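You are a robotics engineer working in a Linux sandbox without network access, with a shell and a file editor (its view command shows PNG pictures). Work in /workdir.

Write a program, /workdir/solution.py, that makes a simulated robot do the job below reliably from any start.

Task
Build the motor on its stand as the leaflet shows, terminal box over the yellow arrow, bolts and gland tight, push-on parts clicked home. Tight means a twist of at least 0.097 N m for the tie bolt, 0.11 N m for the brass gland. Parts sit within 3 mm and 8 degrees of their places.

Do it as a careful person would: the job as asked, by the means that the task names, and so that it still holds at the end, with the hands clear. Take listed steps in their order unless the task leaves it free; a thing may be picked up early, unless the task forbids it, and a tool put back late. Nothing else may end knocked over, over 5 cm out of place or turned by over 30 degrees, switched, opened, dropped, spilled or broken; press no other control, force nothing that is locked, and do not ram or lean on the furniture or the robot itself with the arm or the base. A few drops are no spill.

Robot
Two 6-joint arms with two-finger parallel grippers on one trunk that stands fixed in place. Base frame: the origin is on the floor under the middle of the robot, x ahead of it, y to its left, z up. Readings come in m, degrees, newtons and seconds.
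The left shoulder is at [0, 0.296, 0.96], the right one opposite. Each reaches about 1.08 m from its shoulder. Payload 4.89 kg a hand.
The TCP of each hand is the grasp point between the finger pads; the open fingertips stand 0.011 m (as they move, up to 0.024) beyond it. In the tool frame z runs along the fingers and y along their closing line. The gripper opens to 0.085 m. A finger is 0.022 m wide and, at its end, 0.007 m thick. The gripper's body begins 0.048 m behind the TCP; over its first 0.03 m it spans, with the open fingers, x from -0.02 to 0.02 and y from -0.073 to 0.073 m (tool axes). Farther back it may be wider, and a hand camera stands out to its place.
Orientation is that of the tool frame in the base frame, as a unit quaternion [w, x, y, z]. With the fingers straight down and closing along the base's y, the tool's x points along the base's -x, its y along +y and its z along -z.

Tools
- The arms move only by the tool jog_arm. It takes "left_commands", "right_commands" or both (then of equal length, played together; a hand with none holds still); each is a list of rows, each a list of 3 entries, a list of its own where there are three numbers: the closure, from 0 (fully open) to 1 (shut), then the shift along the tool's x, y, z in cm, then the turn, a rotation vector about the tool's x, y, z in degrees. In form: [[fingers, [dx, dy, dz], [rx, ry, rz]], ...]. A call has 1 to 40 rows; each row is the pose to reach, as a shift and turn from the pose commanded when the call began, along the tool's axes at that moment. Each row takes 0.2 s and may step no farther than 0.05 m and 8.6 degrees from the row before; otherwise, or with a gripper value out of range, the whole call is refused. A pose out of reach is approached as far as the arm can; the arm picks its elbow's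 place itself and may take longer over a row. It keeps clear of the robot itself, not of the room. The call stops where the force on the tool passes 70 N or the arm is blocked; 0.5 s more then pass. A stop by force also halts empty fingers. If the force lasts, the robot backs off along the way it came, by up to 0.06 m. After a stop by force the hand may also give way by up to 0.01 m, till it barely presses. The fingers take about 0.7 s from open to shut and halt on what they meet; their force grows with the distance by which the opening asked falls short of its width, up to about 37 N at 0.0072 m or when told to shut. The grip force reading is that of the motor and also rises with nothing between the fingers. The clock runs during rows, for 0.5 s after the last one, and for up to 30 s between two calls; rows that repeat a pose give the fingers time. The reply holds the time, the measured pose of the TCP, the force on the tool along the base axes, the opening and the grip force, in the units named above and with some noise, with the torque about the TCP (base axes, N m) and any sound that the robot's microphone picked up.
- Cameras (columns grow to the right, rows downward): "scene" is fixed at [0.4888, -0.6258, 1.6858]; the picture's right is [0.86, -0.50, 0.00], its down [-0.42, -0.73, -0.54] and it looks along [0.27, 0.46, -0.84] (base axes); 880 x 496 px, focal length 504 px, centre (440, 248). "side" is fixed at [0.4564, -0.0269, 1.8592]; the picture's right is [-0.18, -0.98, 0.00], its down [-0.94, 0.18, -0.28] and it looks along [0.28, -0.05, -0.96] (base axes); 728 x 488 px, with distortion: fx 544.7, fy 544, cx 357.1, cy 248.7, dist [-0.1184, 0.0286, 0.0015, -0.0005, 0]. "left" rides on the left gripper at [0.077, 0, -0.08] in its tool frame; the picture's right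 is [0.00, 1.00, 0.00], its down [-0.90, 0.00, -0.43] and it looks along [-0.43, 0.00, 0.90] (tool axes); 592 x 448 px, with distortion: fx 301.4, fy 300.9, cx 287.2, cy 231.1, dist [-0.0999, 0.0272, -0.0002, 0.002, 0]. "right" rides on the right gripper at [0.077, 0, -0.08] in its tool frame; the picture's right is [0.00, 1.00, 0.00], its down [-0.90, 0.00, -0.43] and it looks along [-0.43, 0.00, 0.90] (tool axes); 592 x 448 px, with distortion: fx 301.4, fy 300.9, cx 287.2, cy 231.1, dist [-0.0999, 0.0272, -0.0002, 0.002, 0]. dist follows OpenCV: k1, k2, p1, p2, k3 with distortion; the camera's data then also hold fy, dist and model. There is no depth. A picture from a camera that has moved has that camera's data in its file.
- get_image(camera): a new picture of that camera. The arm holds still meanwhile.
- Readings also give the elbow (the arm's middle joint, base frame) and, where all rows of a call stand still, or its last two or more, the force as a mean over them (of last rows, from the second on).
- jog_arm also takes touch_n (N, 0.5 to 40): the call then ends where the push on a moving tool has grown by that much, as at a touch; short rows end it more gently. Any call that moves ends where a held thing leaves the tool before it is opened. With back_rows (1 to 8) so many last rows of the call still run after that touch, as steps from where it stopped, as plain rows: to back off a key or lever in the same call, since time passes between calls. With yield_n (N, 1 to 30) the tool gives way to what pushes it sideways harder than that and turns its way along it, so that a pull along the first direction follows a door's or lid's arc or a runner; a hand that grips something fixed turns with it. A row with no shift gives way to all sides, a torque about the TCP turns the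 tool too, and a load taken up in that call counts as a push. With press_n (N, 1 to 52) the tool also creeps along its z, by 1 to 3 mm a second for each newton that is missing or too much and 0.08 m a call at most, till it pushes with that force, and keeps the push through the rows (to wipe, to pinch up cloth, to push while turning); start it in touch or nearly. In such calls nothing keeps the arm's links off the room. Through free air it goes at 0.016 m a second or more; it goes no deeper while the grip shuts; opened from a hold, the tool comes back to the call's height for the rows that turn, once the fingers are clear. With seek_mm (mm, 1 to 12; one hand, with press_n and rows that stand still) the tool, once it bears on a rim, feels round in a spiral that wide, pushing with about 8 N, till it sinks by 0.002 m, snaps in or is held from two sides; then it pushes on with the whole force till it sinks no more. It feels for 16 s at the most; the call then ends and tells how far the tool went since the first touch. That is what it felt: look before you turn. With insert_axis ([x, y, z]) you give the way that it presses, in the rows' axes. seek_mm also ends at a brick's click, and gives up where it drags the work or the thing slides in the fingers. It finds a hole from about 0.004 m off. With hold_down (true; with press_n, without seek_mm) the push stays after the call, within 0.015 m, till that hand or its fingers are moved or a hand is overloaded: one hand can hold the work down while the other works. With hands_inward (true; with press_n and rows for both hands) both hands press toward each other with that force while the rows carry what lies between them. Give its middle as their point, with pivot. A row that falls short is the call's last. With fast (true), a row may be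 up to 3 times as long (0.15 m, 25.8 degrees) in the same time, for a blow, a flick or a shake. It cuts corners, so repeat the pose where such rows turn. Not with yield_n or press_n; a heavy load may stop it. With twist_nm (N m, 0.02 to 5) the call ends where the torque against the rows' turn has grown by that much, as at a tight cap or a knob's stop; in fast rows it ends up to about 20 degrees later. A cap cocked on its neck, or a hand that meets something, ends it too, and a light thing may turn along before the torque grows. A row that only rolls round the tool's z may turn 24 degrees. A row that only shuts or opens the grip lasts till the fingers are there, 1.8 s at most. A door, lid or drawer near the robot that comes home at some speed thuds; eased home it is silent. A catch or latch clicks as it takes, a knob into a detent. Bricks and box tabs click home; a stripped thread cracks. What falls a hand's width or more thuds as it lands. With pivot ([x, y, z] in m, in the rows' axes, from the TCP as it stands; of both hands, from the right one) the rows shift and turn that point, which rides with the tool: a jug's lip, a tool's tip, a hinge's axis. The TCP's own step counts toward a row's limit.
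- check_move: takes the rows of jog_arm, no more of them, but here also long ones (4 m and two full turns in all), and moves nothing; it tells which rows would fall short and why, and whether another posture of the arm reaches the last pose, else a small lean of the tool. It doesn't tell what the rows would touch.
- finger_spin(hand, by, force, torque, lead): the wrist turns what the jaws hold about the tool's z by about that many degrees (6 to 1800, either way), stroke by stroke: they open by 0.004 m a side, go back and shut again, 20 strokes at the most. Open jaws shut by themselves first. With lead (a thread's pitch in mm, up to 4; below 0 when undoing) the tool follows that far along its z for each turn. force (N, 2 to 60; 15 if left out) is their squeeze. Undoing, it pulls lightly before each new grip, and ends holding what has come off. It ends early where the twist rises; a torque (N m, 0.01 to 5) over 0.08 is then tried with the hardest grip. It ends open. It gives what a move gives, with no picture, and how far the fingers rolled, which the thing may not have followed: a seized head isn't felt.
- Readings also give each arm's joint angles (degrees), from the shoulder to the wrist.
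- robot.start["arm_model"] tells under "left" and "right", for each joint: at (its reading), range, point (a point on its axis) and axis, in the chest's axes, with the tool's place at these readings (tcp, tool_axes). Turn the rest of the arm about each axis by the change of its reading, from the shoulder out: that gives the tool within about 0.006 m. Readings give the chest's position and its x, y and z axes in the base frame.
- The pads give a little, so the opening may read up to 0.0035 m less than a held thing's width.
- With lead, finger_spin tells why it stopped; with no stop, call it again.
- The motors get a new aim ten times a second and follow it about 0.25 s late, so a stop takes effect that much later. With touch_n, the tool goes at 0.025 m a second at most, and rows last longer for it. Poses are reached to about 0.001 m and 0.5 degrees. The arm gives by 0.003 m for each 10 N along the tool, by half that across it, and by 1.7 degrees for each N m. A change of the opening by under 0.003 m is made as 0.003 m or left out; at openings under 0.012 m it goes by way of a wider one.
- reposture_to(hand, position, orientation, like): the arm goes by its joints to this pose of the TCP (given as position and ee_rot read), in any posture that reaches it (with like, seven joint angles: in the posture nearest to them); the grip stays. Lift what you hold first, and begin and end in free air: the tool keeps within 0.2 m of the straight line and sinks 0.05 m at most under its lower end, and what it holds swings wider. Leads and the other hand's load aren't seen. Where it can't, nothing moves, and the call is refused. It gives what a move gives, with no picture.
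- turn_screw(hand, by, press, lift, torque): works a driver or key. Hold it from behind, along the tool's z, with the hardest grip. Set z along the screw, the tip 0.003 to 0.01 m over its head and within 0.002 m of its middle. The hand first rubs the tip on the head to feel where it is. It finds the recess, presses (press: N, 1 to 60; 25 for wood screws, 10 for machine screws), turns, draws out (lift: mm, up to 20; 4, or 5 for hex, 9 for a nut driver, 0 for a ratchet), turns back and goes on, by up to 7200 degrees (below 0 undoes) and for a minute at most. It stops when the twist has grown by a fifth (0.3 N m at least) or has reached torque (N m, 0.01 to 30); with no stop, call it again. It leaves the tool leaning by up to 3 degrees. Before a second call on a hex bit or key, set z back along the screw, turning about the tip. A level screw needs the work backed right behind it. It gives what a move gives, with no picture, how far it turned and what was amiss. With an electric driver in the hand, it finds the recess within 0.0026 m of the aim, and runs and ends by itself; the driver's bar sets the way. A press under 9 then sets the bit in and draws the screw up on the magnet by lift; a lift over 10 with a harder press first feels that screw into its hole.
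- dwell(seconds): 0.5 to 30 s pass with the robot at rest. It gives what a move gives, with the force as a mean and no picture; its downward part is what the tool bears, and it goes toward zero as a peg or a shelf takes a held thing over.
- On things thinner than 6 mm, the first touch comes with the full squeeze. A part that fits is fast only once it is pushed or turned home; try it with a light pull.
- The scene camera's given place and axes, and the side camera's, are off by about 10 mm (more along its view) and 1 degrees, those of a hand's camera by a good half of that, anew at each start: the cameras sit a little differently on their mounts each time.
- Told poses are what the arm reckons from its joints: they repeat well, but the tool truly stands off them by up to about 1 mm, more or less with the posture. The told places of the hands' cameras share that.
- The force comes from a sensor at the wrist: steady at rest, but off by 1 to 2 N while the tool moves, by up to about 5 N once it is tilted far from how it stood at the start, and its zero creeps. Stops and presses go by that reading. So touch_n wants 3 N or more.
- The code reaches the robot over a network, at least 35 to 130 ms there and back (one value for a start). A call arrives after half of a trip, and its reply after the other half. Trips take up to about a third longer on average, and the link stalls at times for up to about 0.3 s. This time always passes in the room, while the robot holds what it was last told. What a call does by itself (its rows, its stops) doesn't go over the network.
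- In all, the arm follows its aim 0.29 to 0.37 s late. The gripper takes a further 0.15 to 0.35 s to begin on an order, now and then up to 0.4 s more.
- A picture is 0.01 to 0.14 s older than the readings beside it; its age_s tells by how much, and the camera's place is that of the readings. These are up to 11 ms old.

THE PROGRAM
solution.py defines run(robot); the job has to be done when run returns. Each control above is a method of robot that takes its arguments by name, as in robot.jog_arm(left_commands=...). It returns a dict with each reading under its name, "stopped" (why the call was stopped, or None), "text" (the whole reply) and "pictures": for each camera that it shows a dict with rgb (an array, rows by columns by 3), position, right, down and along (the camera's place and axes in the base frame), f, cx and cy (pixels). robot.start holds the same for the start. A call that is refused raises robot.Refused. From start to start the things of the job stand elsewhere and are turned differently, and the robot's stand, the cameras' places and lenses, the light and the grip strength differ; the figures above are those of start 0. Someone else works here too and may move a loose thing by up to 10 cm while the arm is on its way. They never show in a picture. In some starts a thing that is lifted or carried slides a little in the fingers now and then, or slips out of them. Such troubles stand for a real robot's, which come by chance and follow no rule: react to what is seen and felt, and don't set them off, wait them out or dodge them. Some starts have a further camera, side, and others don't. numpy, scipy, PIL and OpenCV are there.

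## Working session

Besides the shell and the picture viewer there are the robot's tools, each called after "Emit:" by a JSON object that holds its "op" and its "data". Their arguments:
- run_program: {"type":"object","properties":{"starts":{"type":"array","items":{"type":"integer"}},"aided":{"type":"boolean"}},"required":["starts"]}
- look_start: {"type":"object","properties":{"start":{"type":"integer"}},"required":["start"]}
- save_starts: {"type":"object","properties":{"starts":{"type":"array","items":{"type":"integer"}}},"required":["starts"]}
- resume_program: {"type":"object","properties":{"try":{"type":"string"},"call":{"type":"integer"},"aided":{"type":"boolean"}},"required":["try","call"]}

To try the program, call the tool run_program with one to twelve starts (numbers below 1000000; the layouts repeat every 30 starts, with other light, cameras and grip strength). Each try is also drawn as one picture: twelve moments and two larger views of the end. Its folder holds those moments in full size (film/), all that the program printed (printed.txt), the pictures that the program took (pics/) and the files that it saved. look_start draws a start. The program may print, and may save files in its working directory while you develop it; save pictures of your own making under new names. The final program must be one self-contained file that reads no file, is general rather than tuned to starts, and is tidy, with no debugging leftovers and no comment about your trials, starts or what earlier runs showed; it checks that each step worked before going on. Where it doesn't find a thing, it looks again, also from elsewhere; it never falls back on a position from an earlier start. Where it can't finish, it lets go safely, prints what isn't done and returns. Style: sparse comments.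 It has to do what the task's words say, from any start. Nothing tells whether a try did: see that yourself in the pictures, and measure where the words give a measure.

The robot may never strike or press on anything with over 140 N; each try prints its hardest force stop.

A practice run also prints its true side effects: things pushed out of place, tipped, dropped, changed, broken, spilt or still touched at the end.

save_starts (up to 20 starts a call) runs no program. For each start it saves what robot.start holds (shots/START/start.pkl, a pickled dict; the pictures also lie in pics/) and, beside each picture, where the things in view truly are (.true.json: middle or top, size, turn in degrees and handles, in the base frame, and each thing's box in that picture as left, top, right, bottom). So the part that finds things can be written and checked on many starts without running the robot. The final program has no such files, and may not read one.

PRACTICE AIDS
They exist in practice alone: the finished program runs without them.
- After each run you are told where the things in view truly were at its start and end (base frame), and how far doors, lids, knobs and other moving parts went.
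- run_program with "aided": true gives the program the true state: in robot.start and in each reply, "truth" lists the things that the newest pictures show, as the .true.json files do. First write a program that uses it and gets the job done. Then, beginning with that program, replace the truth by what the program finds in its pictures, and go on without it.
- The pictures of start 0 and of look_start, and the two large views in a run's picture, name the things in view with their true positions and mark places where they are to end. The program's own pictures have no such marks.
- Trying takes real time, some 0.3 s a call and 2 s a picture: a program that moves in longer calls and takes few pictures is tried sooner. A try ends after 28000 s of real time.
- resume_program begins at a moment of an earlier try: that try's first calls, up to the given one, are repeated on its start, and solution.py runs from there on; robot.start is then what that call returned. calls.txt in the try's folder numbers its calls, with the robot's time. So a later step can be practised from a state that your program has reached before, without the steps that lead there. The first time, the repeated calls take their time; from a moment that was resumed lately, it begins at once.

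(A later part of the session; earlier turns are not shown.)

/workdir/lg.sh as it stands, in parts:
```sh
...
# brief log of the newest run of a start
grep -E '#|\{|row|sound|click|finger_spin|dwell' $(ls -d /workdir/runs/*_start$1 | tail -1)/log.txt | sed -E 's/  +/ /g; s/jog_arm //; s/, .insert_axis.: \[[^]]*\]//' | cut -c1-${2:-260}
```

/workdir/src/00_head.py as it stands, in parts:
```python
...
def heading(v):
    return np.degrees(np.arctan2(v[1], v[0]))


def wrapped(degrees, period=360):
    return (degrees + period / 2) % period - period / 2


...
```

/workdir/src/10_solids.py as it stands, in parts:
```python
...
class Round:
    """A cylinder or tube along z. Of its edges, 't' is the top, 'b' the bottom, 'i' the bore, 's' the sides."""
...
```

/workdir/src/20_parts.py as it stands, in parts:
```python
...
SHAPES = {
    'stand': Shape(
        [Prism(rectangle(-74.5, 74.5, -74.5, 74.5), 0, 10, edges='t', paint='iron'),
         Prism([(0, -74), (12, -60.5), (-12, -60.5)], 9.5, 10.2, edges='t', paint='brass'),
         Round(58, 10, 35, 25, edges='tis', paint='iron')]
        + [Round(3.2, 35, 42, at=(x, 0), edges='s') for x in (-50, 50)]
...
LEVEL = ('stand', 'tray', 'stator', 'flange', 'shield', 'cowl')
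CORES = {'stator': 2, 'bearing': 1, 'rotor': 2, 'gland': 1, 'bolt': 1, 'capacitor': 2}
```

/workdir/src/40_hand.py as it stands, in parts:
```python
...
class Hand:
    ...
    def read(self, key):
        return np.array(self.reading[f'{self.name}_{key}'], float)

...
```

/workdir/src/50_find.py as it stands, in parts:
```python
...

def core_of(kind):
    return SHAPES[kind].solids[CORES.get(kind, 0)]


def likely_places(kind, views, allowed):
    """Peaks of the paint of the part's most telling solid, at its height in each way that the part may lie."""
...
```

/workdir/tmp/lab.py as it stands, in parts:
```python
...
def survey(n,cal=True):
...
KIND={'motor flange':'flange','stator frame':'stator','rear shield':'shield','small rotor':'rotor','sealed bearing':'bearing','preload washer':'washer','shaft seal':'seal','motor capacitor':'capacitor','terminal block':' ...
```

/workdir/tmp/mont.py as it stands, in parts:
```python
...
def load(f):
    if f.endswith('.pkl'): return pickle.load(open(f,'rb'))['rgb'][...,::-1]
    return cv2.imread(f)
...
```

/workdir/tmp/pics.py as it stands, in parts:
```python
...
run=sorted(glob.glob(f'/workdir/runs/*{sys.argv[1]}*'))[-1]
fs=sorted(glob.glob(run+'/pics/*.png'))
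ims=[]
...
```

View /workdir/tmp/a.png

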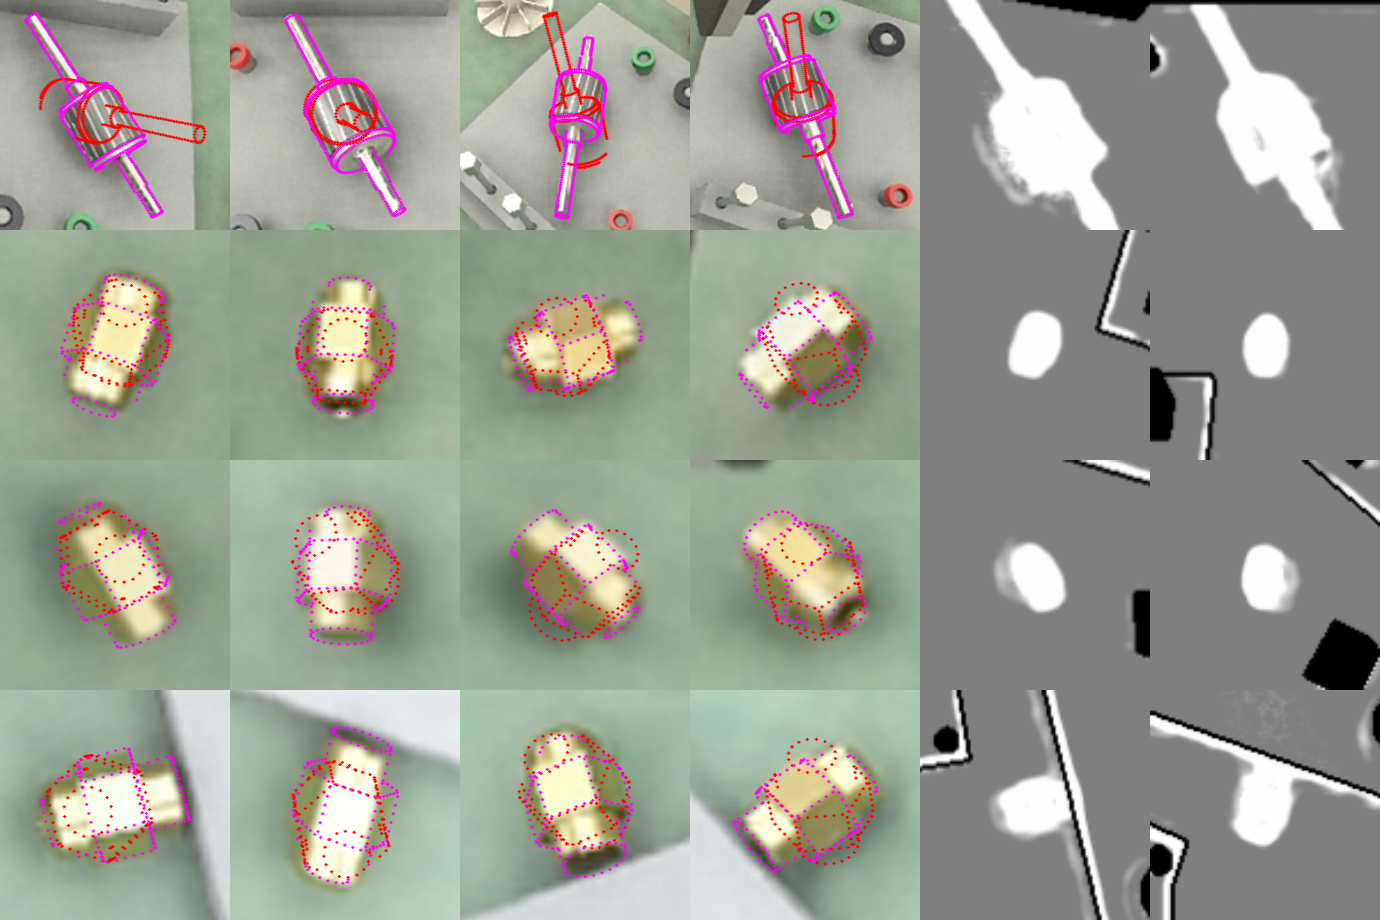

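```bash
cd /workdir && python - <<'E'
p='src/20_parts.py'; s=open(p).read()
s=s.replace("CORES = {'stator': 2, 'bearing': 1, 'rotor': 2, 'gland': 1, 'bolt': 1, 'capacitor': 2}","""# The solid by which each kind is best spotted.
CORES = {kind: shape.solids[{'stator': 2, 'bearing': 1, 'rotor': 2, 'gland': 1, 'bolt': 1}.get(kind, 0)] for kind, shape in SHAPES.items()}
CORES['capacitor'] = Round(15, 0, 56, paint='white')""")
open(p,'w').write(s)
p='src/50_find.py'; s=open(p).read()
s=s.replace('''def core_of(kind):
    return SHAPES[kind].solids[CORES.get(kind, 0)]


''','').replace('core_of(kind)','CORES[kind]')
open(p,'w').write(s)
E
export OMP_NUM_THREADS=1; python tmp/f1.py 11 6 2>&1 | sort -n | sed -E 's/(tray|flan|cowl|stat|shie|fan)1\.[0-9]+ //g'; cat > tmp/f5.py <<'E'
exec(open('tmp/lab.py').read())
for kind in ('gland','rotor','capacitor','block'):
    line=kind
    for n in range(30):
        d=pickle.load(open(sorted(glob.glob(f'/workdir/runs/*_start{n}/survey.pkl'))[-1],'rb'))
        t=[x for v in d['views'] for x in v[3] or [] if KIND[x['name']]==kind][0]; p=pickle.load(open(f'tmp/found{n}.pk','rb'))[kind]
        if t['tilt']>60: line+=f" {n}:{wrapped(heading(p[:3,2])-t['yaw']):.0f}"
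    print(line)
E
python tmp/f5.py
```

```text
6: stan1.09[0.82 0.1 ] bloc1.20(s25) lid1.23 glan0.86 capa1.14 roto1.00 19s
11: stan1.15[0.82 0.1 ] bloc1.25(s23) lid1.24 glan1.07 capa1.14 roto0.94 20s
gland 0:89 1:91 2:90 3:-92 4:-91 5:93 6:-94 7:-88 8:-88 9:-87 10:-89 11:-90 12:-90 13:-90 14:-89 15:-89 16:-92 17:-93 18:-91 19:-93 20:-89 21:-92 22:-92 23:92 24:-88 25:-89 26:88 27:-88 28:-91 29:-89
rotor 5:91 6:90 10:-89 13:-90 14:-90 15:-90 22:90 24:-91 29:-53
capacitor 6:-89 11:-93
block 0:-90 19:89 24:90 29:-180
```

```bash
cd /workdir && grep -n "image" runs/021_start9/log.txt | awk -F'[: ]' '{print NR, $2, $4}' | awk '$2>=428 && $2<=572' | tr '\n' ';'; python - <<'E'
import glob,cv2,numpy as np,json,re
run='/workdir/runs/021_start9'
fs=[f for f in sorted(glob.glob(run+'/pics/*.png')) if '/000_' not in f]
calls=[int(l.split()[0]) for l in open(run+'/log.txt') if ' image ' in l]
print(len(fs),len(calls))
ims=[]
for f,c in zip(fs,calls):
    if 428<=c<=572:
        im=cv2.imread(f); hsv=cv2.cvtColor(im,cv2.COLOR_BGR2HSV)
        b,g,r=[im[...,i].astype(float) for i in range(3)]
        m=((r>b*1.22)&(g>b*1.15)&(r<g*1.25)&(r>g*0.97)&(r>120)).astype(np.float32)
        m=cv2.GaussianBlur(m,(0,0),9); y,x=np.unravel_index(m.argmax(),m.shape)
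        t=cv2.resize(cv2.getRectSubPix(im,(100,100),(float(x),float(y))),(250,250),interpolation=cv2.INTER_CUBIC)[::-1,::-1].copy(); cv2.putText(t,str(c),(3,14),0,0.5,(0,0,255),1); ims.append(t)
ims=ims[:4]+ims[6:10]+ims[-16:-6]
while len(ims)%6: ims.append(ims[0]*0)
cv2.imwrite('/workdir/tmp/a.png',np.vstack([np.hstack(ims[i:i+6]) for i in range(0,len(ims),6)]))
E
```

```text
87 428 right;88 430 right;89 432 right;90 444 right;91 451 right;92 453 right;93 456 left;94 458 left;95 469 left;96 476 left;97 478 left;98 489 left;99 496 left;100 498 left;101 509 left;102 518 right;103 520 right;104 533 right;105 536 right;106 537 right;107 549 right;108 551 right;109 560 left;110 562 left;111 564 left;112 566 left;113 570 left;114 572 left;149 149
```

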